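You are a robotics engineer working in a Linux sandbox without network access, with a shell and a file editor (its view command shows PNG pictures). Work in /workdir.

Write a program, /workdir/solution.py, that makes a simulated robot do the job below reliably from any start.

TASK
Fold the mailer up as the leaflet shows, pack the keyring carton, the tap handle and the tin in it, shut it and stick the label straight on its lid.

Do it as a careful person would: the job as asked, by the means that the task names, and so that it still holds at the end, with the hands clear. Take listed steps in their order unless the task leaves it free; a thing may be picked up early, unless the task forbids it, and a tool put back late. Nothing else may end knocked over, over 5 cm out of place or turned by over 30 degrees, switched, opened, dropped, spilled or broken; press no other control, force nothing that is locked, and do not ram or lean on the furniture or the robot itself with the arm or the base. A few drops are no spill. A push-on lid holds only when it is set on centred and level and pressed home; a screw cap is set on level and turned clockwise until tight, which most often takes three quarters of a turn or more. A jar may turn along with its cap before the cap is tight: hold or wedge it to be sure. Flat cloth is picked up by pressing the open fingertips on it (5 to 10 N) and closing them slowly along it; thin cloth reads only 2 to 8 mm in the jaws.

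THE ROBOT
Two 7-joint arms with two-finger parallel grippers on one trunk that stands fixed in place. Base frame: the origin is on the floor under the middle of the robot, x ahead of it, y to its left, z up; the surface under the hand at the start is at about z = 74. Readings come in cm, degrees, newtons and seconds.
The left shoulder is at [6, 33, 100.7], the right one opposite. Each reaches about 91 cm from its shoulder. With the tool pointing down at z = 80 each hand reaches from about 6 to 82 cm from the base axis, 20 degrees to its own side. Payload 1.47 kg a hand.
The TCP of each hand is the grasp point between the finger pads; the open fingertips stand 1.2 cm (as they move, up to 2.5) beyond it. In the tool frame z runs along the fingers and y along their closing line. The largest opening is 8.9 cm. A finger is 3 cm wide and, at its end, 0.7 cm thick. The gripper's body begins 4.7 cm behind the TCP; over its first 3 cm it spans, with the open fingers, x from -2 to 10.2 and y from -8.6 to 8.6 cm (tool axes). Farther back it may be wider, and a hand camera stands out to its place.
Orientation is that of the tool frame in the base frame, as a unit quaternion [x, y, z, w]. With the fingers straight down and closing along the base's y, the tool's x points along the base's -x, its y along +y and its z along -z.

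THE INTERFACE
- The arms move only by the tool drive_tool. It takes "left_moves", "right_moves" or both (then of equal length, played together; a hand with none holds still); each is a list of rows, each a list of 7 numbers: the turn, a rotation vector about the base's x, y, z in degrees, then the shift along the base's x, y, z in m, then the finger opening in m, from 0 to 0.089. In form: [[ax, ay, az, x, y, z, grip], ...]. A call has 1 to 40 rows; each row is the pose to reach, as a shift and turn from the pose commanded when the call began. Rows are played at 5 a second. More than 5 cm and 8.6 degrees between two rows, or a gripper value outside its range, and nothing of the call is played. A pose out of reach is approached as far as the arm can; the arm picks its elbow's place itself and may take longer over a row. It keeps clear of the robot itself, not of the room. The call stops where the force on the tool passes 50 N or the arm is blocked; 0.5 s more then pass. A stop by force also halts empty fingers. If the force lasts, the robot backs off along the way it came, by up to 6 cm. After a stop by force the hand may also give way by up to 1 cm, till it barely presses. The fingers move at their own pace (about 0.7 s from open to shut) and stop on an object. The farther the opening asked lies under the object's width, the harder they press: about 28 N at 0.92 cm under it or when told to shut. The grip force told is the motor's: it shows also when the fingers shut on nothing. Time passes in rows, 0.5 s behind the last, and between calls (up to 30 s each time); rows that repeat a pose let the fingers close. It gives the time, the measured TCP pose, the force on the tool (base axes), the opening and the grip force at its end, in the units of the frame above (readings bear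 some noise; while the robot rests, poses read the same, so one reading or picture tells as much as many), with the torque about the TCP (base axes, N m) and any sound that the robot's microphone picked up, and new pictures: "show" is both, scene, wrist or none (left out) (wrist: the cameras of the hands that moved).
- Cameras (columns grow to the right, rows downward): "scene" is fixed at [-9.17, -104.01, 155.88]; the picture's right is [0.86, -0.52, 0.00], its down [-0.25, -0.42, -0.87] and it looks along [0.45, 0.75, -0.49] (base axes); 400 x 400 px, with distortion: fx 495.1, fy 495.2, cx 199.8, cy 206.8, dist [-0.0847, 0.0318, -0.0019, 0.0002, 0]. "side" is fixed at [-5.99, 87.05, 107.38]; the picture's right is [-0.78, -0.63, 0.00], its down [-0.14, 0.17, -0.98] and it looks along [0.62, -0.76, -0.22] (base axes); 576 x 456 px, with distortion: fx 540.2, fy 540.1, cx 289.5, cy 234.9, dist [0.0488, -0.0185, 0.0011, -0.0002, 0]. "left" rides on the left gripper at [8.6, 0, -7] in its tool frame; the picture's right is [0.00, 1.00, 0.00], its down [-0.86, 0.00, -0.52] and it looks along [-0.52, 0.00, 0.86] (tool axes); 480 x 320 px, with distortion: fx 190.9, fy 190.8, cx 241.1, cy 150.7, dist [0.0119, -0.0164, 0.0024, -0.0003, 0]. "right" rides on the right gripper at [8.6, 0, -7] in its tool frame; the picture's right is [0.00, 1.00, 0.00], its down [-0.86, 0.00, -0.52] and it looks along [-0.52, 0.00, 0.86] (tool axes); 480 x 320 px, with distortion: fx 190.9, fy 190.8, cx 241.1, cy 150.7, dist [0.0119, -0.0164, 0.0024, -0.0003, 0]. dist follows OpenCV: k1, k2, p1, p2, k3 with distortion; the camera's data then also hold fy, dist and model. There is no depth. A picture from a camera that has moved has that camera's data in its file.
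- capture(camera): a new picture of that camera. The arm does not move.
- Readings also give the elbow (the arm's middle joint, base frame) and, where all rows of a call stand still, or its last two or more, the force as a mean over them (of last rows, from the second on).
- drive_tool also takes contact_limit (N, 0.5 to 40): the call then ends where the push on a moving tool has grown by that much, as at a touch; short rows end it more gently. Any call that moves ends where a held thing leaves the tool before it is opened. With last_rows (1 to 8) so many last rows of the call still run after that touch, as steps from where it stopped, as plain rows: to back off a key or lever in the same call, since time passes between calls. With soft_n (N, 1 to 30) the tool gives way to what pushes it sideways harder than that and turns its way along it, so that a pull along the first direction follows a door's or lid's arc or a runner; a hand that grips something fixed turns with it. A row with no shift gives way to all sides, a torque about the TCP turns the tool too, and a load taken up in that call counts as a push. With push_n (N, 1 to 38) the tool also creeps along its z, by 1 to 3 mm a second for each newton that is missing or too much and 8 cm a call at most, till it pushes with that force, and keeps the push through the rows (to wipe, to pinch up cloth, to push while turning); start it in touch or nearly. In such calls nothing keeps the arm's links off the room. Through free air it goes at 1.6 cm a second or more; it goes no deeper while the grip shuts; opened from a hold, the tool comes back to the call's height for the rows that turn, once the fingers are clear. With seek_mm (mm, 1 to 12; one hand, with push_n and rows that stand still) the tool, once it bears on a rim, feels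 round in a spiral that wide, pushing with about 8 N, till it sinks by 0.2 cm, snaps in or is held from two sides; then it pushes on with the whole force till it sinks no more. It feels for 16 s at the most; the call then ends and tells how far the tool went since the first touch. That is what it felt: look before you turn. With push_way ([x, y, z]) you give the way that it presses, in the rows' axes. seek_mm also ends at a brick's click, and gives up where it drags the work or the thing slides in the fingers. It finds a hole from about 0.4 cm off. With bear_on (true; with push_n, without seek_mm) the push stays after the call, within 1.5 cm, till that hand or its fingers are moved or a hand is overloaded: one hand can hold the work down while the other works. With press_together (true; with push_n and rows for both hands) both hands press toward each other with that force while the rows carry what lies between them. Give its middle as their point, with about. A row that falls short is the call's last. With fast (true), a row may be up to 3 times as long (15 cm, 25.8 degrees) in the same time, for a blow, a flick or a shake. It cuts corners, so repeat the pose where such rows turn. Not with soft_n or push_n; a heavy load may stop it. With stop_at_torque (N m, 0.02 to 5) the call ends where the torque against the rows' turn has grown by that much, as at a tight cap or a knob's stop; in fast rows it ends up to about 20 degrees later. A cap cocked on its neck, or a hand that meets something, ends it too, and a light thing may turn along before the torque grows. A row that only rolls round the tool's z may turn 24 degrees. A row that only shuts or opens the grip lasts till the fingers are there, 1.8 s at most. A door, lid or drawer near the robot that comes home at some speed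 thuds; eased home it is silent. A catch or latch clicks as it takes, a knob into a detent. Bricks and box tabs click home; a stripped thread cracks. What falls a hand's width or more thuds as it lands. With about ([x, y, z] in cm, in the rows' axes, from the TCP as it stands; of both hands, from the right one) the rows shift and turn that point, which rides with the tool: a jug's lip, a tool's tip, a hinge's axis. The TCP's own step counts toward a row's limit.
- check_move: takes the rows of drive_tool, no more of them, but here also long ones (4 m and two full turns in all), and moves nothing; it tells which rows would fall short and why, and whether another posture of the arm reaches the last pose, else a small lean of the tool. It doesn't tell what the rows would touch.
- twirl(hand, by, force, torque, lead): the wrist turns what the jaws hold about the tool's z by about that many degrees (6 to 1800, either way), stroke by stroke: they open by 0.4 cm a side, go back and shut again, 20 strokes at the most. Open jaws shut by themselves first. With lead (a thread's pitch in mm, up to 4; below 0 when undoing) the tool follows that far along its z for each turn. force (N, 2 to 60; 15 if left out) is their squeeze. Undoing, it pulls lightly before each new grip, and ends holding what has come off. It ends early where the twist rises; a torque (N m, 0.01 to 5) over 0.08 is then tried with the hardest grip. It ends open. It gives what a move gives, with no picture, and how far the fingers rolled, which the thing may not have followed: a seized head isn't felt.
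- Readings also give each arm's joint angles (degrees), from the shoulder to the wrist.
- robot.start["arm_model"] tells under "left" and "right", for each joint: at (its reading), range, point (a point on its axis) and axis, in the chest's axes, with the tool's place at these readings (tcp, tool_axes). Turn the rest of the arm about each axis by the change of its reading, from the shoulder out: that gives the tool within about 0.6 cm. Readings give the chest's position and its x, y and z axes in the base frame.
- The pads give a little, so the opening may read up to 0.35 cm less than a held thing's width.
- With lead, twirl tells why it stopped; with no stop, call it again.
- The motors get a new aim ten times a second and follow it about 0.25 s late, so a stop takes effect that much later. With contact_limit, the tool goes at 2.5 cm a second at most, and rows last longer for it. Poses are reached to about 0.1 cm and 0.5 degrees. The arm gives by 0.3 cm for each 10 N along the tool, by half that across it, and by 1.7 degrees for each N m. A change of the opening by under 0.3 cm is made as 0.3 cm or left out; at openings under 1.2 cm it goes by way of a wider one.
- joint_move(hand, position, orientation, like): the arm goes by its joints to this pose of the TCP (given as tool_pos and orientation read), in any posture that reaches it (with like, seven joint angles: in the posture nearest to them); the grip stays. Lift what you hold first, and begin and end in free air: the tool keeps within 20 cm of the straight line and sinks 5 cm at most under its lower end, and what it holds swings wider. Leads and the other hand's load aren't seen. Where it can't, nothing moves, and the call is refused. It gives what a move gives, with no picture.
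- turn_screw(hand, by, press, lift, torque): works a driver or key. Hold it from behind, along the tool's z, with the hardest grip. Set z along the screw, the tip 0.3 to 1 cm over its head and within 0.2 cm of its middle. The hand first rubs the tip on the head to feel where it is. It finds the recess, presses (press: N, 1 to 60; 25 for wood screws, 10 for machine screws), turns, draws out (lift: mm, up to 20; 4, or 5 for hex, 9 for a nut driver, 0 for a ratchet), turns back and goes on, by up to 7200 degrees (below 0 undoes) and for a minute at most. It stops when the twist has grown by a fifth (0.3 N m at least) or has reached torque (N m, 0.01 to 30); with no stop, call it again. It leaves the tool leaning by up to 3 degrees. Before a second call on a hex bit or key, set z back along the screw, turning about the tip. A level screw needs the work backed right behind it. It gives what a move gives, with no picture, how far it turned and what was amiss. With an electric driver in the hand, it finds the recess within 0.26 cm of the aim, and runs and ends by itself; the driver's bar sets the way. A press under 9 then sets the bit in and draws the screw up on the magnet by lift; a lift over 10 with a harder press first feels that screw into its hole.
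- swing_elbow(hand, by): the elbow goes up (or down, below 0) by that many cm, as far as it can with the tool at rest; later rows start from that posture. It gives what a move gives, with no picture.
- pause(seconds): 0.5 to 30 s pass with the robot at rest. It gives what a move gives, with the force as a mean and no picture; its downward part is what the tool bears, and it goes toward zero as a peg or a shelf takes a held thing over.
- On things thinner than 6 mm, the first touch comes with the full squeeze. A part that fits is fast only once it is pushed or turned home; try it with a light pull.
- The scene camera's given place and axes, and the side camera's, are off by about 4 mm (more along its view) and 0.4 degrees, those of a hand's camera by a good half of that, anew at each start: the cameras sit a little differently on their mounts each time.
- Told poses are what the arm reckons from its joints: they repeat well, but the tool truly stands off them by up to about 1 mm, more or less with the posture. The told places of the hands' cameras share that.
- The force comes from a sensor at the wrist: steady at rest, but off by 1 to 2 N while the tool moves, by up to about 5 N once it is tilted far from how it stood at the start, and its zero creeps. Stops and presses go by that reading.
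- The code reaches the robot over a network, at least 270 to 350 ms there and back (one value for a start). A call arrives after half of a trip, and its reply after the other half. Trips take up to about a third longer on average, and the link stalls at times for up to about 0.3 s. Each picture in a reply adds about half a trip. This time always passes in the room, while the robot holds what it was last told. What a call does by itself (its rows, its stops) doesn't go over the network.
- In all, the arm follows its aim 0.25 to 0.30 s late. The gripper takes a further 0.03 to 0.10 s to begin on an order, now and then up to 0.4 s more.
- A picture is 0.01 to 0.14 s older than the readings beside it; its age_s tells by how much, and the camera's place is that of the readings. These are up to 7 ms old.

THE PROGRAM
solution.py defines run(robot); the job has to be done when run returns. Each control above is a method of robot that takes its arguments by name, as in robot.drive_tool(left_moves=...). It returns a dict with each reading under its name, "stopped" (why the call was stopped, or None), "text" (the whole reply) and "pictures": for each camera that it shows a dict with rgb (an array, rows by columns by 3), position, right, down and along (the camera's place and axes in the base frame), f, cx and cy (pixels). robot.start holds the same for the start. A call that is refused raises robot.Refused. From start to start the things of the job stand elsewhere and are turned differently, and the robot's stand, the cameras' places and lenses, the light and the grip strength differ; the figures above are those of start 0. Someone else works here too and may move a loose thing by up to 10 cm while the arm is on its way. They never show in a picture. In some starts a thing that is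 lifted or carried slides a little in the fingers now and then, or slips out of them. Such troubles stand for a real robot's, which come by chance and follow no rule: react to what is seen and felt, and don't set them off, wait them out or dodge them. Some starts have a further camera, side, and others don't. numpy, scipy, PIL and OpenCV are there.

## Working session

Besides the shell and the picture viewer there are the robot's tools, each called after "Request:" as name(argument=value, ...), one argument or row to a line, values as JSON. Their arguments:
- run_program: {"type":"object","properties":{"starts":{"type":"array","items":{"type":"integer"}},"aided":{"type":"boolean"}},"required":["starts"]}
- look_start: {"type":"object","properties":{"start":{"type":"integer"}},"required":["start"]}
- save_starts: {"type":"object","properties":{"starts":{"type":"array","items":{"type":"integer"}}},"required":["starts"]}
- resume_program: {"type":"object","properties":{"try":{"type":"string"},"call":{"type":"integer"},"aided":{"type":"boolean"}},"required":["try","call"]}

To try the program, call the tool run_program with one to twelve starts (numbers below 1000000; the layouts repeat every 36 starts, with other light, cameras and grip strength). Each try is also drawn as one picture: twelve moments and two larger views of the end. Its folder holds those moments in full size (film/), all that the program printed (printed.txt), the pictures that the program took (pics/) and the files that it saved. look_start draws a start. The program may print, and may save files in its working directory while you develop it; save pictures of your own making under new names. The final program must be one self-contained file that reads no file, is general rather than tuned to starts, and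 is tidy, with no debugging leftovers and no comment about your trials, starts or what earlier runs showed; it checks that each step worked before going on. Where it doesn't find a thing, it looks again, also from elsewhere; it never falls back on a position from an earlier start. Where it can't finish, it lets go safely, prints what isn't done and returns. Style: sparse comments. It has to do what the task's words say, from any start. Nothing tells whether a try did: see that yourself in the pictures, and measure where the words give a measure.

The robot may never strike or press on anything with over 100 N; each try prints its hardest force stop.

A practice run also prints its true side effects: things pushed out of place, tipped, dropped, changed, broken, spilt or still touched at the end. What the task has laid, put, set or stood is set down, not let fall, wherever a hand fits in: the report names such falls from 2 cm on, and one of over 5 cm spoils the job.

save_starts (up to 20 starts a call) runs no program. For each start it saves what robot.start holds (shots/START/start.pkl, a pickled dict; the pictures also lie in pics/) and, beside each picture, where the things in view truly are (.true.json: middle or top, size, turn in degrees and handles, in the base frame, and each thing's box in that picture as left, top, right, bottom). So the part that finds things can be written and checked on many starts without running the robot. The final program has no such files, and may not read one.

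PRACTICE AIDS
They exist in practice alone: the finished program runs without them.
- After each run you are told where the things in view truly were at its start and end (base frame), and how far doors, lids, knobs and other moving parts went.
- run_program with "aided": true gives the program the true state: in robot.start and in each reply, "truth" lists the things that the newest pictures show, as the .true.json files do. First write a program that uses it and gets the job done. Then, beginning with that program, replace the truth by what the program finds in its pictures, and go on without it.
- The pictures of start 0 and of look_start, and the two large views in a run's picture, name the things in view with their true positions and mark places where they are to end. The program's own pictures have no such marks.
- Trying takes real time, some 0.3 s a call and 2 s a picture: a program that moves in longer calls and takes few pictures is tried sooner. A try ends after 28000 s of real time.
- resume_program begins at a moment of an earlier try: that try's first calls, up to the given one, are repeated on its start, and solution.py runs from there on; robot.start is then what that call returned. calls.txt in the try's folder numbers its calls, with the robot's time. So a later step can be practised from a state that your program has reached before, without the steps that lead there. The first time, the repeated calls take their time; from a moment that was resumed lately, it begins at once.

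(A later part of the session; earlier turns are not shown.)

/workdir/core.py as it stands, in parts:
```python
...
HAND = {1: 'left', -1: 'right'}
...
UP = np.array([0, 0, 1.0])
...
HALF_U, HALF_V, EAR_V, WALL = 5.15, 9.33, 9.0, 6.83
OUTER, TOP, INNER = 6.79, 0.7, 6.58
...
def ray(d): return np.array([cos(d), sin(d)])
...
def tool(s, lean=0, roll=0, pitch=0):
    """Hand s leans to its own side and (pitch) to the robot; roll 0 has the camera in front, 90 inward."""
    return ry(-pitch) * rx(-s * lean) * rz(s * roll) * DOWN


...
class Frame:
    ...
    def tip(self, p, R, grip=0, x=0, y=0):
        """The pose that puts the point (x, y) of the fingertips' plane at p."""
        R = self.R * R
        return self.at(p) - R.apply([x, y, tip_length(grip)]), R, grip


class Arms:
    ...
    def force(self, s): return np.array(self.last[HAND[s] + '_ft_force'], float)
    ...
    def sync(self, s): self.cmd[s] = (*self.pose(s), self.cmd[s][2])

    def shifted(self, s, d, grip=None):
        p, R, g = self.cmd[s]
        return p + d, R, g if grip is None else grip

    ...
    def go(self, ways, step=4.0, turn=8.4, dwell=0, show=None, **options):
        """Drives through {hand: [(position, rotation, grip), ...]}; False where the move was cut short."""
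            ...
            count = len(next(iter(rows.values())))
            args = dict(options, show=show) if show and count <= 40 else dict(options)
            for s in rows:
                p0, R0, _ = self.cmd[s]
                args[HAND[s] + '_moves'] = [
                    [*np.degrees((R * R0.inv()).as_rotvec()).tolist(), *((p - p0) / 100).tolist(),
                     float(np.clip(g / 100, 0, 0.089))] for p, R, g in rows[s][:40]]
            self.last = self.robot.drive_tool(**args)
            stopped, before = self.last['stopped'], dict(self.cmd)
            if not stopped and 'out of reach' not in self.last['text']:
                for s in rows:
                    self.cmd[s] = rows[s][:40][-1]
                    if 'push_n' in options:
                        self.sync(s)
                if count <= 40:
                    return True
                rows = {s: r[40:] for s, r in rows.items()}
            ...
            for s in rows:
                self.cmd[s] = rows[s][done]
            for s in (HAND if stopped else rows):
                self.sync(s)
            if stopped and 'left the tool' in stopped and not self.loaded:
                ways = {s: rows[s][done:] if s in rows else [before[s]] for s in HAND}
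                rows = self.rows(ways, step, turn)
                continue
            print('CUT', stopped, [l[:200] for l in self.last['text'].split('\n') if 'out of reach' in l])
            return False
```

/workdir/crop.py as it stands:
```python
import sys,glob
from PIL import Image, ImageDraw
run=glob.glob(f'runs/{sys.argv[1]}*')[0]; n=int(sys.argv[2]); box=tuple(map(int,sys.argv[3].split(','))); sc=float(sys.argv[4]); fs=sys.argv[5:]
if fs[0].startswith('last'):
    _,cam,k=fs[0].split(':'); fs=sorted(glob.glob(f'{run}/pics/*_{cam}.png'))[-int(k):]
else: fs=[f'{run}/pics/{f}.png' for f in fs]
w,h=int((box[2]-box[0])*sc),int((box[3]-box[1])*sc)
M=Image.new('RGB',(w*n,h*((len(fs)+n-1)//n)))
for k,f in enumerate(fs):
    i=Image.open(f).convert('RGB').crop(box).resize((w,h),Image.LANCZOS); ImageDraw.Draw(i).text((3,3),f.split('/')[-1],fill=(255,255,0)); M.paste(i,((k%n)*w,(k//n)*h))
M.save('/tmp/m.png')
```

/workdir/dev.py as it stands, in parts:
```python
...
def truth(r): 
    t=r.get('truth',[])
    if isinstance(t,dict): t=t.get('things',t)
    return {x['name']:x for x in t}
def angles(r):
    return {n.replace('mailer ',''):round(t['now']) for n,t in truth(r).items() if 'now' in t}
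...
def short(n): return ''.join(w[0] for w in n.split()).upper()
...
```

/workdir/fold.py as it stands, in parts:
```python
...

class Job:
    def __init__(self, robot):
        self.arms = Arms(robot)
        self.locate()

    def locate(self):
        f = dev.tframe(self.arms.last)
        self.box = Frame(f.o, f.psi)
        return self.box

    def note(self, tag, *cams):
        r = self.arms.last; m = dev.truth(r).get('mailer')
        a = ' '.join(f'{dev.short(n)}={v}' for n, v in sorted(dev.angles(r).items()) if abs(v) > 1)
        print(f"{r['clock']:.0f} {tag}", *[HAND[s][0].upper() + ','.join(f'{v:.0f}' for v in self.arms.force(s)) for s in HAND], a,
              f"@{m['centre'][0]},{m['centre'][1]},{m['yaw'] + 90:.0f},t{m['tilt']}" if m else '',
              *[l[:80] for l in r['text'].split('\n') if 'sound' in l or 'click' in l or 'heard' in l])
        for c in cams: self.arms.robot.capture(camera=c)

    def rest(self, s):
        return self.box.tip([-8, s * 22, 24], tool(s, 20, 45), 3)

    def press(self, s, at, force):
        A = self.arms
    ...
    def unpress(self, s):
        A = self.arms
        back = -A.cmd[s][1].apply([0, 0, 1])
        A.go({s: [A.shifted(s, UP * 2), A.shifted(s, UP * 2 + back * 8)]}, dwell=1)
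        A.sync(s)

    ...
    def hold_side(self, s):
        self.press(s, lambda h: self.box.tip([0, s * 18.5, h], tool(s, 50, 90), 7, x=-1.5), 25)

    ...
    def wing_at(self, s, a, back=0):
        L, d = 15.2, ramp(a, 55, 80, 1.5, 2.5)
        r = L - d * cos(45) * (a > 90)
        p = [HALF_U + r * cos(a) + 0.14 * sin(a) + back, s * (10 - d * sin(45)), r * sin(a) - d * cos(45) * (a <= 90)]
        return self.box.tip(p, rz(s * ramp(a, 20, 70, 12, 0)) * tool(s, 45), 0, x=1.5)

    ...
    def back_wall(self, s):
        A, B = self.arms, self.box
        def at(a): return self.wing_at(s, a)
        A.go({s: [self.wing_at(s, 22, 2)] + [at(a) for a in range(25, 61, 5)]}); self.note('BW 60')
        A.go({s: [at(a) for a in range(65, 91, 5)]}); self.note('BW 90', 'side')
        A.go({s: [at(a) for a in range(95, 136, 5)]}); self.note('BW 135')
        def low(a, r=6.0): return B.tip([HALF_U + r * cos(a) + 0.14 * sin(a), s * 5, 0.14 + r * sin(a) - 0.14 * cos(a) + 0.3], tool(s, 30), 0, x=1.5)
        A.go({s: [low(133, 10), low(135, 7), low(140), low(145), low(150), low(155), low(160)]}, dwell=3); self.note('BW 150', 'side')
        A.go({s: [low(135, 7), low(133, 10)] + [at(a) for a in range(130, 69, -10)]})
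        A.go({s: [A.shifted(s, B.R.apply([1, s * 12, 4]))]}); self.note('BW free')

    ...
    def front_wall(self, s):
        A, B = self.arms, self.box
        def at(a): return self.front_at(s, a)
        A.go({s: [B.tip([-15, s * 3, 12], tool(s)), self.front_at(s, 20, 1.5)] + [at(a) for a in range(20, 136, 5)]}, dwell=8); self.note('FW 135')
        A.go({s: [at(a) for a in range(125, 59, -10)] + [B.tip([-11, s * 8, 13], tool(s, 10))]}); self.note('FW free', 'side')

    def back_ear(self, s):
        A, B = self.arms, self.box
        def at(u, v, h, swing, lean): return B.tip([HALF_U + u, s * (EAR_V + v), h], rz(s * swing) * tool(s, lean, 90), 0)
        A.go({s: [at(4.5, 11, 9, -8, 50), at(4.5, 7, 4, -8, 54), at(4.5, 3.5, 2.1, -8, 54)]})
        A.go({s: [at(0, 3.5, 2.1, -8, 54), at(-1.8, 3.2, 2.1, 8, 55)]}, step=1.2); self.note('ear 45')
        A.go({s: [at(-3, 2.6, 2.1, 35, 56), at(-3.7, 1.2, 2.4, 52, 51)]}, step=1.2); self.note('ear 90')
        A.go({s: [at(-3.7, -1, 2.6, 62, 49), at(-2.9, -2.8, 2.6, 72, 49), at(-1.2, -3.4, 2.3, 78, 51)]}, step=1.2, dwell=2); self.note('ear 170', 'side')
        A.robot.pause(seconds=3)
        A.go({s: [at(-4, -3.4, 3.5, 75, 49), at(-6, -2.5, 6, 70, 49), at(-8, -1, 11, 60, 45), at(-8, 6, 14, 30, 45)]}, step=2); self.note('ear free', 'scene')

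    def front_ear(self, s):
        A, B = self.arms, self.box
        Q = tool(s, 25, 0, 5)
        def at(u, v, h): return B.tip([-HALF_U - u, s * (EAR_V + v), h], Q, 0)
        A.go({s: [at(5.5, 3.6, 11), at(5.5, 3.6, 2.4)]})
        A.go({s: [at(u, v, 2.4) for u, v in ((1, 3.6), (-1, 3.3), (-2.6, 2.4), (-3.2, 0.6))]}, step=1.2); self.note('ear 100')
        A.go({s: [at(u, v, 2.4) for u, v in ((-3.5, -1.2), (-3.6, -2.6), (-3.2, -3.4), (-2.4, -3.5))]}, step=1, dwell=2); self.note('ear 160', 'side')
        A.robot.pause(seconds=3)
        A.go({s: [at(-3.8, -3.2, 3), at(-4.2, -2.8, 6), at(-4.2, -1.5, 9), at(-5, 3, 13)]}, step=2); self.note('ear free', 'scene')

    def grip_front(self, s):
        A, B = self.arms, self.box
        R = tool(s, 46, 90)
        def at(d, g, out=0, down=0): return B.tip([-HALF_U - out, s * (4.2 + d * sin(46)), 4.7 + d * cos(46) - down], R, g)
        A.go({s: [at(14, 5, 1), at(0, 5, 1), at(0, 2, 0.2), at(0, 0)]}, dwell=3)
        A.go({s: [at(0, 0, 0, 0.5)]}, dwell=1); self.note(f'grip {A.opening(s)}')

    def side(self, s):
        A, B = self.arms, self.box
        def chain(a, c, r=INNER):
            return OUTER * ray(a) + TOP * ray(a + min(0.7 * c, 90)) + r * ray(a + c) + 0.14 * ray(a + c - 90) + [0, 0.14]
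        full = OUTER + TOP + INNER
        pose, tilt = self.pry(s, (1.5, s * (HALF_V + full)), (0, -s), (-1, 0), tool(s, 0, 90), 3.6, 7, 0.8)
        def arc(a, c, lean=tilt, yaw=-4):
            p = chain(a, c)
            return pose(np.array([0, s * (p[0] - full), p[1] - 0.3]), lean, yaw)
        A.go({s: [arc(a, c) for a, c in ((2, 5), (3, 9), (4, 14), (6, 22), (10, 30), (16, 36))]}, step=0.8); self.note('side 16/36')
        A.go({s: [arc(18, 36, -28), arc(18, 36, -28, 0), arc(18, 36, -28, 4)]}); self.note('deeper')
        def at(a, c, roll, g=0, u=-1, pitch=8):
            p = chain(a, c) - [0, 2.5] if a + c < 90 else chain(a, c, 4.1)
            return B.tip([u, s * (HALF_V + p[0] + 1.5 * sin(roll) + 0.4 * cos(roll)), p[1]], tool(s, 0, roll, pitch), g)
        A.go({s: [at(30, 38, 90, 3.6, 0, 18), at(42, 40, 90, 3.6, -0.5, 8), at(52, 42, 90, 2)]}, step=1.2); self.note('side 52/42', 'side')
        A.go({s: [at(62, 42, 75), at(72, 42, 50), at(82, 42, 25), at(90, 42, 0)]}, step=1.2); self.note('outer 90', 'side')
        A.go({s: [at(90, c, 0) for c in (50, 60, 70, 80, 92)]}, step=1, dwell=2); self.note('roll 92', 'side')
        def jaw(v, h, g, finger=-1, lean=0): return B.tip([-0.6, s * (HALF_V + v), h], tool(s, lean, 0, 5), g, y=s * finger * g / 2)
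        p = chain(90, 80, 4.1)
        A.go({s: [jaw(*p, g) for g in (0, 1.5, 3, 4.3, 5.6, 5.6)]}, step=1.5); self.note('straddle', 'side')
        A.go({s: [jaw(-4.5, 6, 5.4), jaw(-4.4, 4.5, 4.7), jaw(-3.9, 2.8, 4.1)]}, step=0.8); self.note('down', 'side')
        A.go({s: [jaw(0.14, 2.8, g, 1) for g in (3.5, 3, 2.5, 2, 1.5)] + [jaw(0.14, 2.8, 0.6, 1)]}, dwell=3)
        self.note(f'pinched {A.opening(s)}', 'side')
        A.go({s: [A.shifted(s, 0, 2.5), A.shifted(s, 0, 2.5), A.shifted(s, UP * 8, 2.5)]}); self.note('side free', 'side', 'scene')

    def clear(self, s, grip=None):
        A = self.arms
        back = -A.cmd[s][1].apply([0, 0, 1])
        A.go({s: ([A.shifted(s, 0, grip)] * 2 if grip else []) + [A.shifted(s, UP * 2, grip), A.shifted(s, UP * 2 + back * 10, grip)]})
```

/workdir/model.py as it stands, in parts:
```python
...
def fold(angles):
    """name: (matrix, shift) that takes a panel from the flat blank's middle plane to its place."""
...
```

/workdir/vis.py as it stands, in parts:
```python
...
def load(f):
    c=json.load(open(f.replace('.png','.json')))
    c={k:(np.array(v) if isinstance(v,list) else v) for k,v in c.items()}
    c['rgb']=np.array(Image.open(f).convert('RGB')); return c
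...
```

Request:
resume_program(
  try="runs/029_start0",
  call=84,
  aided=true,
)

```text
start 0: the program crashed; ended at 198 s after 9 calls; force stops 0; side effects: so box front is still touched; picture: runs/030_start0/film.png
truly, at the start (base frame, cm): mailer middle [41.9, -0.4, 74.1], turned -100.0 degrees; keyring carton middle [64.9, 17.5, 74.8], turned 1.0 degrees; mailer inside top [42.3, -0.4, 74.3], turned -100.0 degrees; tap handle middle [52.5, 32.3, 74.9], turned 118.0 degrees; tin middle [35.6, 27.1, 74.9], turned 21.0 degrees; label middle [54.5, -34.6, 81.6], turned -61.0 degrees; mailer right outer wall middle [39.7, -12.9, 74.1], turned to -0.0 degrees (shut 90.0, open 0.0); mailer left inner wall middle [45.3, 19.5, 74.1], turned to -0.0 degrees (shut 90.0, open 0.0); mailer right front ear middle [31.7, -10.0, 74.1], turned to -0.0 degrees (shut 90.0, open 0.0); mailer right wall top middle [39.0, -16.6, 74.1], turned to -0.0 degrees (shut 90.0, open 0.0); mailer right inner wall middle [38.4, -20.2, 74.1], turned to -0.0 degrees (shut 90.0, open 0.0); mailer left wall top middle [44.7, 15.9, 74.1], turned to -0.0 degrees (shut 90.0, open 0.0); mailer right back ear middle [48.2, -12.9, 74.1], turned to 0.0 degrees (shut 90.0, open 0.0); mailer front wall middle [33.5, 1.1, 74.1], turned to 0.0 degrees (shut 90.0, open 0.0); mailer back wall middle [50.3, -1.8, 74.1], turned to -0.0 degrees (shut 90.0, open 0.0); mailer left outer wall middle [44.1, 12.2, 74.1], turned to -0.0 degrees (shut 90.0, open 0.0)
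truly, at the end (base frame, cm): mailer middle [41.6, 0.5, 74.1], turned -104.0 degrees; keyring carton middle [64.9, 17.5, 74.8], turned 1.0 degrees; mailer inside top [42.0, 0.4, 74.3], turned -104.0 degrees; tap handle middle [52.5, 32.3, 74.9], turned 118.0 degrees; tin middle [35.6, 27.1, 74.9], turned 21.0 degrees; label middle [54.5, -34.6, 81.6], turned -62.0 degrees; mailer left lid wing middle [53.9, 8.4, 84.9], turned to 0.1 degrees (shut 90.0, open 0.0); mailer right front ear middle [33.8, -9.1, 77.4], turned to 0.0 degrees (shut 90.0, open 0.0); mailer front wall middle [36.6, 1.8, 77.5], turned to 89.3 degrees (shut 90.0, open 0.0); mailer right back ear middle [43.7, -9.2, 78.0], turned to 91.2 degrees (shut 90.0, open 0.0); mailer right outer wall middle [38.5, -11.8, 74.2], turned to 0.3 degrees (shut 90.0, open 0.0); mailer tuck flap middle [54.4, -2.8, 92.3], turned to -0.0 degrees (shut 90.0, open 0.0); mailer lid middle [51.2, -2.0, 84.9], turned to 0.1 degrees (shut 90.0, open 0.0); mailer left back ear middle [48.2, 8.3, 78.0], turned to 84.3 degrees (shut 90.0, open 0.0); mailer right wall top middle [37.5, -15.5, 74.2], turned to -0.6 degrees (shut 90.0, open 0.0); mailer back wall middle [48.0, -1.1, 77.3], turned to 66.2 degrees (shut 90.0, open 0.0)
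truly, parts that move: mailer right outer wall turns from 90 (shut) to 0 (open) degrees: -0 at the start, -0 to 0.3 on the way, 0.3 at the end; mailer left inner wall turns from 90 (shut) to 0 (open) degrees: -0 at the start, -0 to 110.3 on the way, 109.4 at the end; mailer right front ear turns from 90 (shut) to 0 (open) degrees: -0 at the start, -0 to -0 on the way, 0 at the end; mailer right wall top turns from 90 (shut) to 0 (open) degrees: -0 at the start, -0.6 to -0 on the way, -0.6 at the end; mailer right inner wall turns from 90 (shut) to 0 (open) degrees: -0 at the start, -0 to 0.5 on the way, 0.5 at the end; mailer left wall top turns from 90 (shut) to 0 (open) degrees: -0 at the start, -0.1 to 82.3 on the way, 69.4 at the end; mailer right back ear turns from 90 (shut) to 0 (open) degrees: 0 at the start, 0 to 91.2 on the way, 91.2 at the end; mailer front wall turns from 90 (shut) to 0 (open) degrees: 0 at the start, 0 to 89.7 on the way, 89.3 at the end
184 g 3 3.15 2.7 L-0,3,3 R-1,-2,15 BW=62 FW=89 LBE=92 LFE=96 LIW=72 LOW=90 LWT=82 RBE=91 @41.6,0.5,-14,t0
['stops so far: 1, the hardest at 50 N']
185 g 2 2.2 3.4 L0,3,2 R-0,-2,13 BW=62 FW=89 LBE=91 LFE=94 LIW=83 LOW=90 LWT=82 RBE=91 @41.7,0.5,-14,t0
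['stops so far: 1, the hardest at 50 N']
187 g 1.5 1.84 8.9 L1,3,1 R-0,-2,13 BW=62 FW=89 LBE=90 LFE=91 LIW=90 LOW=90 LWT=79 RBE=91 @41.7,0.5,-14,t0
['stops so far: 1, the hardest at 50 N']
188 g 1.2 1.6 10.6 L1,3,1 R-1,-1,13 BW=62 FW=90 LBE=90 LFE=91 LIW=98 LOW=90 LWT=74 RBE=91 @41.6,0.5,-15,t0
['stops so far: 1, the hardest at 50 N']
190 g 0.6 0.97 9.7 L2,3,-0 R-1,-3,16 BW=62 FW=90 LBE=90 LFE=90 LIW=110 LOW=90 LWT=70 RBE=91 @41.6,0.5,-15,t0
['stops so far: 1, the hardest at 50 N']
['stopped', 'text', 'clock', 'left_tool_pos', 'left_orientation', 'left_ft_force', 'left_mean force', 'left_wrist_torque', 'left_opening', 'left_finger_force', 'left_joint angles', 'left_elbow', 'right_tool_pos', 'right_orientation', 'right_ft_force', 'right_mean force', 'right_wrist_torque', 'right_opening', 'right_finger_force', 'right_joint angles', 'right_elbow', "left joints allow a turn about the tool's z of", 'chest position', 'chest axes', 'stops so far', 'truth', 'pictures']
Traceback (most recent call last):
  File "solution.py", line 13, in run
    A.go({s:[J.wing_at(s,a-5),J.wing_at(s,a)]},dwell=1); A.last=robot.capture(camera='side'); J.note(f'push {a}')
                                                                                              ~~~~~~^^^^^^^^^^^^^
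  File "/workdir/fold.py", line 18, in note
    print(f"{r['clock']:.0f} {tag}", *[HAND[s][0].upper() + ','.join(f'{v:.0f}' for v in self.arms.force(s)) for s in HAND], a,
             ~^^^^^^^^^
KeyError: 'clock'
```

```bash
cd /workdir && python3 - <<'E'
s=open('/workdir/fold.py').read()
i=s.index('    def note('); j=s.index('    def rest(')
s=s[:i]+'''    def note(self, tag, *cams):
        r = self.arms.last; ang = dev.angles(r); m = dev.truth(r).get('mailer')
        for c in cams:
            t = self.arms.robot.capture(camera=c); ang.update(dev.angles(t)); m = dev.truth(t).get('mailer', m)
        seen = self.__dict__.setdefault('seen', {})
        a = ' '.join(f'{dev.short(n)}={v}' for n, v in sorted(ang.items()) if abs(v - seen.get(n, 0)) > 1)
        seen.update({n: v for n, v in ang.items() if abs(v - seen.get(n, 0)) > 1})
        at = f"@{m['centre'][0]},{m['centre'][1]},{m['yaw'] + 90:.0f},t{m['tilt']}" if m else ''
        print(f"{r['clock']:.0f} {tag}", *[HAND[s][0].upper() + ','.join(f'{v:.0f}' for v in self.arms.force(s)) for s in HAND], a, at if at != seen.get('at') else '')
        seen['at'] = at

'''+s[j:]
open('/workdir/fold.py','w').write(s)
s=open('/workdir/core.py').read()
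s=s.replace("            stopped, before =","            for l in self.last['text'].split('\\n'):\n                if not l.startswith(('left', 'right', 'truth', 'chest', 'clock', 'stop')) and l: print('  >>', l[:120])\n            stopped, before =")
open('/workdir/core.py','w').write(s)
E
cat > solution.py <<'E'
import sys; sys.path.insert(0,'/workdir')
from fold import *
def run(robot):
    J=Job(robot); A=J.arms; B=J.box; s=1
    def top(h): return B.tip([-0.6,s*8.6,h],tool(s,0,0,0),0)
    A.go({s:[top(10),top(7.6)]},dwell=2)
    for h in (7.2,6.9,6.6,6.2,5.8):
        A.go({s:[top(h)]},dwell=2); J.note(f'h {h}','side')
    A.go({s:[top(10),top(13)]}); J.note('off','side')
    A.go({s:[B.tip([0,22,16],tool(s,30),0),B.tip([17,22,14],tool(s,45),0),J.wing_at(s,55,2)]})
    for a in (70,85,100,115):
        A.go({s:[J.wing_at(s,a-10),J.wing_at(s,a-5),J.wing_at(s,a)]},dwell=1); J.note(f'push {a}','side','scene')
    A.go({s:[J.wing_at(s,a) for a in range(105,59,-10)]},dwell=1); J.note('free','side','scene')
E
```

```text
(no output)
```

Request:
resume_program(
  try="runs/029_start0",
  call=88,
  aided=true,
)

```text
start 0: the program ran to its end; ended at 219 s after 29 calls; force stops 0; side effects: so box front is still touched; picture: runs/031_start0/film.png
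truly, at the start (base frame, cm): mailer middle [41.9, -0.4, 74.1], turned -100.0 degrees; keyring carton middle [64.9, 17.5, 74.8], turned 1.0 degrees; mailer inside top [42.3, -0.4, 74.3], turned -100.0 degrees; tap handle middle [52.5, 32.3, 74.9], turned 118.0 degrees; tin middle [35.6, 27.1, 74.9], turned 21.0 degrees; label middle [54.5, -34.6, 81.6], turned -61.0 degrees; mailer right outer wall middle [39.7, -12.9, 74.1], turned to -0.0 degrees (shut 90.0, open 0.0); mailer left inner wall middle [45.3, 19.5, 74.1], turned to -0.0 degrees (shut 90.0, open 0.0); mailer right front ear middle [31.7, -10.0, 74.1], turned to -0.0 degrees (shut 90.0, open 0.0); mailer right wall top middle [39.0, -16.6, 74.1], turned to -0.0 degrees (shut 90.0, open 0.0); mailer right inner wall middle [38.4, -20.2, 74.1], turned to -0.0 degrees (shut 90.0, open 0.0); mailer left wall top middle [44.7, 15.9, 74.1], turned to -0.0 degrees (shut 90.0, open 0.0); mailer right back ear middle [48.2, -12.9, 74.1], turned to 0.0 degrees (shut 90.0, open 0.0); mailer front wall middle [33.5, 1.1, 74.1], turned to 0.0 degrees (shut 90.0, open 0.0); mailer back wall middle [50.3, -1.8, 74.1], turned to -0.0 degrees (shut 90.0, open 0.0); mailer left outer wall middle [44.1, 12.2, 74.1], turned to -0.0 degrees (shut 90.0, open 0.0)
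truly, at the end (base frame, cm): mailer middle [41.4, 0.7, 74.2], turned -104.0 degrees; keyring carton middle [64.9, 17.5, 74.8], turned 1.0 degrees; mailer inside top [41.8, 0.6, 74.3], turned -104.0 degrees; tap handle middle [52.5, 32.3, 74.9], turned 118.0 degrees; tin middle [35.6, 27.1, 74.9], turned 21.0 degrees; label middle [54.5, -34.6, 81.6], turned -62.0 degrees; mailer right front ear middle [33.7, -9.0, 77.4], turned to 0.0 degrees (shut 90.0, open 0.0); mailer front wall middle [36.4, 1.9, 77.5], turned to 90.1 degrees (shut 90.0, open 0.0); mailer left lid wing middle [50.3, 9.5, 85.1], turned to 1.5 degrees (shut 90.0, open 0.0); mailer right back ear middle [43.5, -9.0, 78.0], turned to 91.2 degrees (shut 90.0, open 0.0); mailer right outer wall middle [38.4, -11.7, 74.2], turned to 0.7 degrees (shut 90.0, open 0.0); mailer lid middle [47.8, -0.9, 85.2], turned to 39.1 degrees (shut 90.0, open 0.0); mailer right wall top middle [37.5, -15.3, 74.2], turned to -0.6 degrees (shut 90.0, open 0.0); mailer back wall middle [47.8, -0.9, 77.3], turned to 66.2 degrees (shut 90.0, open 0.0); mailer right lid wing middle [45.2, -11.3, 85.1], turned to 1.1 degrees (shut 90.0, open 0.0); mailer left back ear middle [47.8, 8.4, 78.0], turned to 89.9 degrees (shut 90.0, open 0.0)
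truly, parts that move: mailer right outer wall turns from 90 (shut) to 0 (open) degrees: -0 at the start, -0 to 0.9 on the way, 0.7 at the end; mailer left inner wall turns from 90 (shut) to 0 (open) degrees: -0 at the start, -0 to 110 on the way, 98.3 at the end; mailer right front ear turns from 90 (shut) to 0 (open) degrees: -0 at the start, -0 to -0 on the way, 0 at the end; mailer right wall top turns from 90 (shut) to 0 (open) degrees: -0 at the start, -0.6 to -0 on the way, -0.6 at the end; mailer right inner wall turns from 90 (shut) to 0 (open) degrees: -0 at the start, -0 to -0 on the way, -0 at the end; mailer left wall top turns from 90 (shut) to 0 (open) degrees: -0 at the start, -0 to 82.3 on the way, 81 at the end; mailer right back ear turns from 90 (shut) to 0 (open) degrees: 0 at the start, 0 to 91.2 on the way, 91.2 at the end; mailer front wall turns from 90 (shut) to 0 (open) degrees: 0 at the start, 0 to 91.1 on the way, 90.1 at the end
192 h 7.2 L-0,0,0 R-0,-2,14 FW=89 LBE=90 LFE=90 LIW=108 LOW=90 LWT=72 RBE=91 @41.6,0.5,-14,t0
194 h 6.9 L-2,1,5 R-0,-2,14 LIW=101 LWT=78 
195 h 6.6 L-5,2,10 R-0,-2,14 LWT=80 
  >> heard: click
197 h 6.2 L-6,4,17 R0,-2,12 LIW=99 @41.7,0.5,-14,t0
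199 h 5.8 L-11,5,27 R0,-1,11 LIW=97 LWT=82 
201 off L-0,0,-0 R-1,-3,15  @41.7,0.5,-15,t0
207 push 70 L2,-0,0 R-1,-2,14 BW=63 FW=91 LLW=4 L=9 @41.6,0.6,-14,t2
210 push 85 L4,0,-1 R-3,-2,13 LLW=1 L=31 @41.6,0.6,-14,t3
212 push 100 L2,-1,0 R-1,-2,12 L=59 @41.5,0.7,-13,t2
215 push 115 L7,-1,2 R-4,-2,14 L=74 TF=-12 @41.2,0.9,-12,t2
218 free L0,-0,-0 R-1,1,10 BW=66 L=39 @41.4,0.7,-14,t0
```

```bash
cd /workdir
python3 - <<'E'
s=open('/workdir/fold.py').read()
s=s.replace("""low(150), low(155), low(160)]}, dwell=3); self.note('BW 150', 'side')""","""low(150), low(155), low(160), low(164)]}, dwell=3); self.note('BW 150', 'side')
        A.go({s: [low(168), low(172)]}, dwell=10); self.note('BW 160', 'side')
        A.go({s: [low(172)]}, dwell=15); self.note('BW 160', 'side')""")
s=s.replace("self.note('BW free')","self.note('BW free', 'side')")
s=s.replace("""step=1.2, dwell=2); self.note('ear 170', 'side')
        A.robot.pause(seconds=3)
""","""step=1.2, dwell=5); self.note('ear 170', 'side')
""")
s=s.replace("""step=1, dwell=2); self.note('ear 160', 'side')
        A.robot.pause(seconds=3)
""","""step=1, dwell=3); self.note('ear 160', 'side')
""")
s=s.replace("self.note('ear 45')","self.note('ear 45', 'side')").replace("self.note('ear 90')","self.note('ear 90', 'side')")
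s=s.replace("""A.shifted(s, UP * 8, 2.5)]}); self.note('side free', 'side', 'scene')
""","""A.shifted(s, UP * 6.5, 2.5)]}); self.note('side free', 'side', 'scene')
        def top(h): return B.tip([-0.6, s * 8.6, h], tool(s, 0, 35), 0)
        A.go({s: [top(9), top(9), top(7.5), top(7), top(6.5), top(6)]}, dwell=2); self.note('pressed', 'side')
        A.go({s: [top(12)]})

    def square_back(self, s):
        A, B = self.arms, self.box
        A.go({s: [B.tip([2, s * 22, 14], tool(s, 45, 30), 0), B.tip([14, s * 20, 13], tool(s, 45), 0), self.wing_at(s, 62, 1)]})
        A.go({s: [self.wing_at(s, a) for a in range(65, 106, 5)]}, dwell=10); self.note('square', 'side')
        A.go({s: [self.wing_at(s, a) for a in (95, 85, 75)] + [B.tip([10, s * 22, 14], tool(s, 45), 0)]}); self.note('squared', 'side')
""")
open('/workdir/fold.py','w').write(s)
E
cat > solution.py <<'E'
import sys; sys.path.insert(0,'/workdir')
from fold import *
def run(robot):
    J=Job(robot); A=J.arms
    J.back_wall(-1); J.locate()
    J.back_ear(-1); B=J.locate()
    J.unpress(1); J.hold_side(-1); J.locate()
    J.back_ear(1); J.locate(); J.square_back(1); B=J.locate()
    A.go({1:[B.tip([-8,18,14],tool(1,20),0)]})
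    J.front_wall(1); J.unpress(-1); B=J.locate()
    for s in (1,-1):
        J.grip_front(-s); J.locate()
        J.front_ear(s); B=J.locate()
        A.go({s:[B.tip([-3,s*23,12],tool(s,0,45),3.6)]})
        J.side(s)
        J.clear(-s,4); A.sync(-s); B=J.locate()
        A.go({-s:[B.tip([-10,-s*17,15],tool(-s,25,30),0)]})
E
```

```text
(no output)
```

Request:
resume_program(
  try="runs/025_start0",
  call=25,
  aided=true,
)

```text
start 0: the program ran to its end; ended at 287 s after 118 calls; force stops 0; side effects: none; picture: runs/032_start0/film.png
truly, at the start (base frame, cm): mailer middle [41.9, -0.4, 74.1], turned -100.0 degrees; keyring carton middle [64.9, 17.5, 74.8], turned 1.0 degrees; mailer inside top [42.3, -0.4, 74.3], turned -100.0 degrees; tap handle middle [52.5, 32.3, 74.9], turned 118.0 degrees; tin middle [35.6, 27.1, 74.9], turned 21.0 degrees; label middle [54.5, -34.6, 81.6], turned -61.0 degrees; mailer right outer wall middle [39.7, -12.9, 74.1], turned to -0.0 degrees (shut 90.0, open 0.0); mailer left inner wall middle [45.3, 19.5, 74.1], turned to -0.0 degrees (shut 90.0, open 0.0); mailer right front ear middle [31.7, -10.0, 74.1], turned to -0.0 degrees (shut 90.0, open 0.0); mailer right wall top middle [39.0, -16.6, 74.1], turned to -0.0 degrees (shut 90.0, open 0.0); mailer right inner wall middle [38.4, -20.2, 74.1], turned to -0.0 degrees (shut 90.0, open 0.0); mailer left wall top middle [44.7, 15.9, 74.1], turned to -0.0 degrees (shut 90.0, open 0.0); mailer right back ear middle [48.2, -12.9, 74.1], turned to 0.0 degrees (shut 90.0, open 0.0); mailer front wall middle [33.5, 1.1, 74.1], turned to 0.0 degrees (shut 90.0, open 0.0); mailer back wall middle [50.3, -1.8, 74.1], turned to -0.0 degrees (shut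 90.0, open 0.0); mailer left outer wall middle [44.1, 12.2, 74.1], turned to -0.0 degrees (shut 90.0, open 0.0)
truly, at the end (base frame, cm): mailer middle [45.9, 5.8, 74.1], turned -79.0 degrees; keyring carton middle [64.9, 17.5, 74.8], turned 1.0 degrees; mailer inside top [46.3, 5.8, 74.3], turned -79.0 degrees; tap handle middle [52.5, 32.3, 74.9], turned 118.0 degrees; tin middle [35.6, 27.1, 74.9], turned 21.0 degrees; label middle [54.5, -34.6, 81.6], turned -61.0 degrees; mailer right lid wing middle [54.6, -3.5, 85.8], turned to 1.1 degrees (shut 90.0, open 0.0); mailer lid middle [52.7, 7.1, 85.8], turned to 5.4 degrees (shut 90.0, open 0.0); mailer right back ear middle [51.1, -2.4, 77.8], turned to 90.9 degrees (shut 90.0, open 0.0); mailer tuck flap middle [53.4, 7.2, 93.8], turned to -0.0 degrees (shut 90.0, open 0.0); mailer back wall middle [51.6, 6.9, 77.5], turned to 79.4 degrees (shut 90.0, open 0.0); mailer right outer wall middle [48.3, -6.7, 74.1], turned to -0.0 degrees (shut 90.0, open 0.0); mailer left inner wall middle [44.0, 16.0, 81.7], turned to 44.6 degrees (shut 90.0, open 0.0); mailer right front ear middle [41.5, -6.5, 77.1], turned to 1.3 degrees (shut 90.0, open 0.0); mailer left wall top middle [43.4, 19.0, 79.8], turned to 55.2 degrees (shut 90.0, open 0.0); mailer right wall top middle [49.0, -10.4, 74.2], turned to 11.9 degrees (shut 90.0, open 0.0)
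truly, parts that move: mailer right outer wall turns from 90 (shut) to 0 (open) degrees: -0 at the start, -1.9 to 2.1 on the way, -0 at the end; mailer left inner wall turns from 90 (shut) to 0 (open) degrees: -0 at the start, -0 to 79 on the way, 44.6 at the end; mailer right front ear turns from 90 (shut) to 0 (open) degrees: -0 at the start, -0 to 7 on the way, 1.3 at the end; mailer right wall top turns from 90 (shut) to 0 (open) degrees: -0 at the start, -0.9 to 11.9 on the way, 11.9 at the end; mailer right inner wall turns from 90 (shut) to 0 (open) degrees: -0 at the start, -1.1 to 2.1 on the way, -1.1 at the end; mailer left wall top turns from 90 (shut) to 0 (open) degrees: -0 at the start, -0.9 to 98.7 on the way, 55.2 at the end; mailer right back ear turns from 90 (shut) to 0 (open) degrees: 0 at the start, -53.4 to 163.1 on the way, 90.9 at the end; mailer front wall turns from 90 (shut) to 0 (open) degrees: 0 at the start, 0 to 130.1 on the way, 66.8 at the end
52 
73 BW 160 L-4,1,24 R1,-2,29 LBE=-57 
79 BW free L-4,1,24 R0,-0,0 BW=94 LBE=-30 RBE=-28 
85 ear 45 L-3,2,24 R0,-2,0 RBE=42 ROW=-2 @42.5,-0.5,-10,t1
88 ear 90 L-3,1,24 R0,-1,0 RBE=86 
92 ear 170 L-3,1,24 R-0,-0,1 BW=76 RBE=163 ROW=0 @42.5,-0.5,-10,t0
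96 ear free L-3,1,24 R0,0,0 RBE=91 
102 held L-0,0,-0 R-2,-2,25  
106 ear 45 L2,0,-0 R-2,-2,25 LBE=43 
109 ear 90 L0,2,-1 R-1,-2,25 LBE=88 @42.4,-0.5,-10,t1
115 ear 170 L-1,0,-0 R-2,-2,25 BW=73 LBE=164 @42.5,-0.5,-10,t0
118 ear free L0,0,-0 R-2,-2,25 LBE=90 
128 square L3,1,1 R-3,-2,24 LLW=2 L=19 @42.1,-0.3,-8,t0
131 squared L0,-0,-0 R-3,-1,24 BW=92 
144 FW 135 L-1,-0,2 R0,0,24 FW=130 L=7 @42.6,-0.4,-10,t0
147 FW free L-0,0,-0 R0,0,24 FW=70 
155 grip 0.29 L0,-0,-0 R-0,-1,18 BW=90 FW=89 @42.8,-0.7,-10,t0
160 ear 100 L-0,1,-1 R-1,-1,17 LFE=98 
162 ear 160 L1,-0,-0 R0,-1,16 LFE=170 
165 ear free L-0,-0,-0 R-0,-1,16 LFE=92 
174 edge -0.03 0.14 L1,7,4 R0,-0,16  
175 unloaded L2,7,0 R-0,-2,17  
177 nudged L1,6,-0 R-1,-2,17 LIW=2 LOW=2 LWT=3 
178 handed L0,4,0 R-1,-2,16  
181 side 16/36 L-0,2,0 R-1,-3,15 LIW=14 LOW=19 LWT=21 
184 deeper L1,2,1 R-1,-3,14 LOW=17 LWT=30 
187 side 52/42 L0,1,0 R-2,-4,15 LIW=8 LOW=56 
190 outer 90 L0,1,1 R-1,-3,15 LIW=11 LOW=90 LWT=37 
193 roll 92 L1,0,1 R-1,-3,15 LWT=82 
196 straddle L0,-0,0 R-1,-3,14 LIW=8 LOW=83 
198 down L12,24,9 R-6,-18,19 LBE=94 LFE=94 LIW=61 LOW=90 LWT=99 @42.8,-1.3,-11,t0
202 pinched 5.4 L5,5,5 R-5,-12,17 LIW=73 LWT=90 @42.6,-1.0,-10,t0
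210 side free L-0,0,-0 R-2,-3,11 LBE=90 LFE=90 LIW=49 LOW=54 LWT=58 @42.7,-0.7,-9,t0
214 pressed L-14,6,39 R-1,-1,10 LBE=102 LFE=104 LIW=79 LOW=57 LWT=39 @42.7,-0.7,-10,t0
227 grip 4.08 L0,-5,16 R0,-0,0 BW=88 FW=83 LBE=88 LFE=172 LIW=76 LOW=79 LWT=45 @45.0,1.2,2,t4
232 ear 100 L1,-2,8 R-0,-0,-0 LIW=71 LWT=50 RFE=7 @47.1,4.0,18,t7
235 ear 160 L-1,0,8 R0,-0,0 FW=72 LIW=63 LOW=77 LWT=55 RFE=1 @47.8,5.2,25,t1
238 ear free L-1,-0,8 R0,0,0 FW=70 LIW=65 LWT=53 @48.2,5.9,29,t1
246 edge 0.07 0.16 L-2,0,8 R4,-6,5  @48.2,5.9,28,t1
247 unloaded L-2,1,8 R4,-5,1  
249 nudged L-3,2,9 R2,-5,0 FW=68 RIW=2 ROW=2 RWT=2 @48.2,6.0,28,t0
250 handed L-2,2,8 R4,-4,0  
253 side 16/36 L-2,1,8 R0,0,0 RIW=-1 ROW=0 RWT=12 @48.2,6.1,29,t1
256 deeper L-2,1,8 R0,-0,0  @48.3,6.0,29,t1
258 side 52/42 L-2,0,8 R0,-0,0  
262 outer 90 L-3,1,9 R-0,-0,0  
264 roll 92 L-2,0,7 R-0,-0,0  
267 straddle L-2,0,7 R0,0,0  
270 down L-2,0,7 R-0,-0,0  @48.3,6.0,28,t1
273 pinched 0.55 L-2,0,7 R-0,0,0  
276 side free L-2,-0,7 R0,-0,0  
280 pressed L-2,0,7 R0,-0,0  @48.3,6.0,28,t0
```

```bash
cd /workdir && ls runs/032_start0/pics | grep side.png | tr '\n' ' '; awk '$2>188 && $2<216' runs/032_start0/calls.txt | tr '\n' ';'; python3 - <<'E'
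import glob,json
for f in sorted(glob.glob('/workdir/runs/032_start0/pics/*side.json'))[12:]:
    j=json.load(open(f)); print(f[-13:], {k:v for k,v in j.items() if k in('clock','age_s','time')},end=' ')
E
```

```text
038_side.png 042_side.png 044_side.png 047_side.png 051_side.png 055_side.png 057_side.png 060_side.png 069_side.png 072_side.png 074_side.png 081_side.png 083_side.png 088_side.png 098_side.png 112_side.png 114_side.png 116_side.png 118_side.png 121_side.png 123_side.png 127_side.png 130_side.png 140_side.png 154_side.png 156_side.png 158_side.png 161_side.png 163_side.png 165_side.png 167_side.png 170_side.png 89 190.3 s drive_tool;90 190.6 s capture;91 193.0 s drive_tool;92 193.3 s capture;93 195.5 s drive_tool;94 195.8 s capture;95 198.5 s drive_tool;96 198.8 s capture;97 201.6 s drive_tool;98 201.9 s capture;99 208.7 s drive_tool;100 209.7 s drive_tool;101 210.0 s capture;102 210.5 s capture;103 213.9 s drive_tool;104 214.2 s capture;105 215.6 s drive_tool;083_side.json {'age_s': 0.037} 088_side.json {'age_s': 0.031} 098_side.json {'age_s': 0.035} 112_side.json {'age_s': 0.041} 114_side.json {'age_s': 0.043} 116_side.json {'age_s': 0.025} 118_side.json {'age_s': 0.018} 121_side.json {'age_s': 0.05} 123_side.json {'age_s': 0.032} 127_side.json {'age_s': 0.034} 130_side.json {'age_s': 0.027} 140_side.json {'age_s': 0.039} 154_side.json {'age_s': 0.028} 156_side.json {'age_s': 0.033} 158_side.json {'age_s': 0.049} 161_side.json {'age_s': 0.032} 163_side.json {'age_s': 0.02} 165_side.json {'age_s': 0.035} 167_side.json {'age_s': 0.042} 170_side.json {'age_s': 0.022} 
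```

```bash
cd /workdir && python3 crop.py 032 3 240,150,490,360 1.8 116_side 118_side 121_side 123_side 127_side 130_side; python3 - <<'E'
from PIL import Image
Image.open('/tmp/m.png').save('/tmp/m.png')
E
```

```text
(no output)
```

View /tmp/m.png

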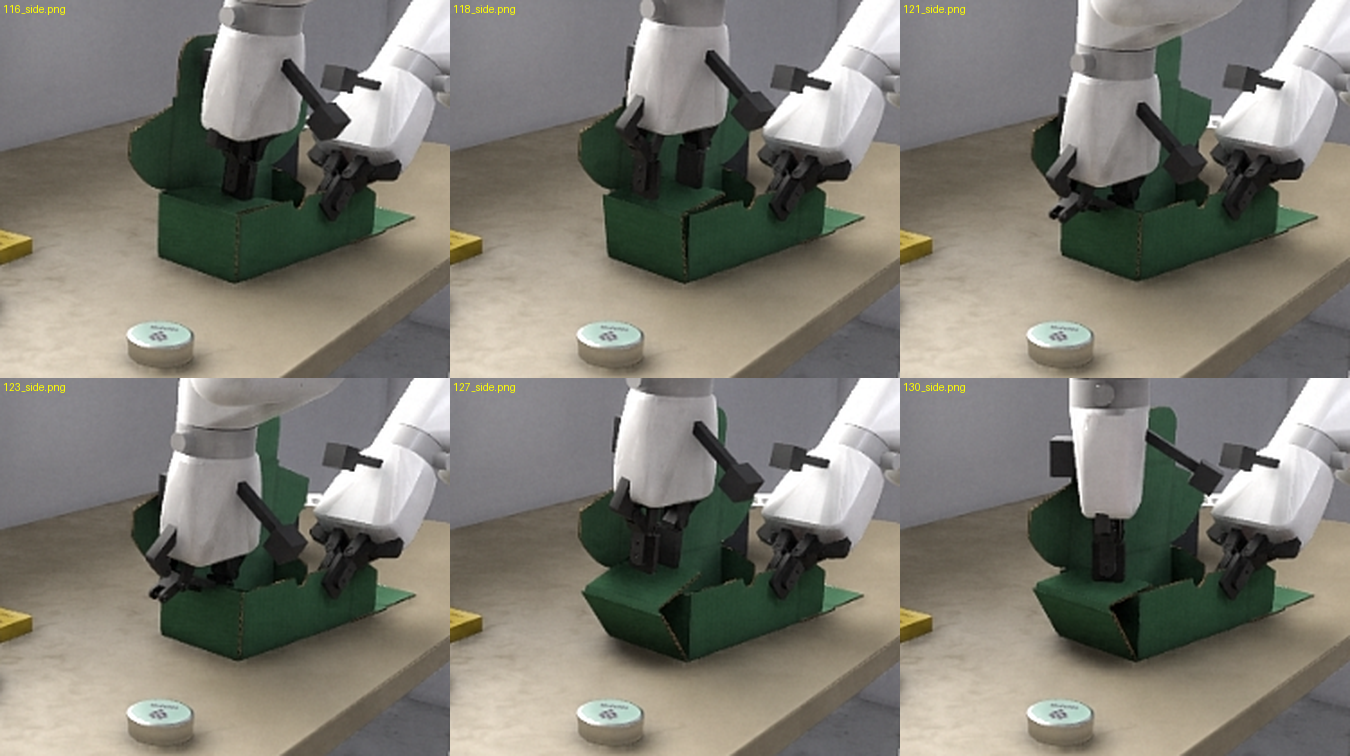

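```bash
cd /workdir
python3 - <<'E'
s=open('/workdir/fold.py').read()
s=s.replace("""    def side(self, s):
        A, B = self.arms, self.box
        def chain(a, c, r=INNER):
            return OUTER * ray(a) + TOP * ray(a + min(0.7 * c, 90)) + r * ray(a + c) + 0.14 * ray(a + c - 90) + [0, 0.14]
""","""    def raise_side(self, s):
        A, B = self.arms, self.box
""")
s=s.replace("class Job:","""def chain(a, c, r=INNER):
    return OUTER * ray(a) + TOP * ray(a + min(0.7 * c, 90)) + r * ray(a + c) + 0.14 * ray(a + c - 90) + [0, 0.14]


class Job:""")
i=s.index("        def jaw(v, h, g"); j=s.index("        A.go({s: [jaw(0.14, 2.8, g, 1) for g in")
s=s[:i]+'''
    def close_side(self, s):
        A, B = self.arms, self.box
        def jaw(v, h, g, finger=-1, lean=0): return B.tip([-0.6, s * (HALF_V + v), h], tool(s, lean, 0, 7), g, y=s * finger * g / 2)
        p = chain(90, 82, 4.1)
        A.go({s: [jaw(*p, g) for g in (0, 1.5, 3, 4.5, 6, 7.2, 7.2, 7.2)]}, step=1.5); self.note('straddle', 'side')
        A.go({s: [jaw(-4.5, 5.5, 7.2), jaw(-4.5, 5.5, 7.2), jaw(-4.5, 5.2, 6), jaw(-4.5, 4.8, 5), jaw(-4.3, 4, 4.5), jaw(-3.9, 2.8, 4.1)]}, step=0.8); self.note('down', 'side')
'''+s[j:]
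s=s.replace("for a in range(65, 106, 5)]}, dwell=10)","for a in range(64, 100, 5)]}, dwell=6)")
open('/workdir/fold.py','w').write(s)
E
cat > solution.py <<'E'
import sys; sys.path.insert(0,'/workdir')
from fold import *
def run(robot):
    J=Job(robot); A=J.arms
    for s in (1,-1):
        if s<0:
            J.grip_front(-s); J.locate()
            J.front_ear(s); B=J.locate()
            A.go({s:[B.tip([-3,s*23,12],tool(s,0,45),3.6)]})
            J.raise_side(s)
        J.close_side(s); B=J.locate()
        A.go({s:[B.tip([-6,s*17,16],tool(s,25,60),0)]})
        J.clear(-s,4); A.sync(-s); B=J.locate()
        A.go({-s:[B.tip([-10,-s*17,15],tool(-s,25,30),0)]}); J.note('clear','side','scene')
E
```

```text
(no output)
```

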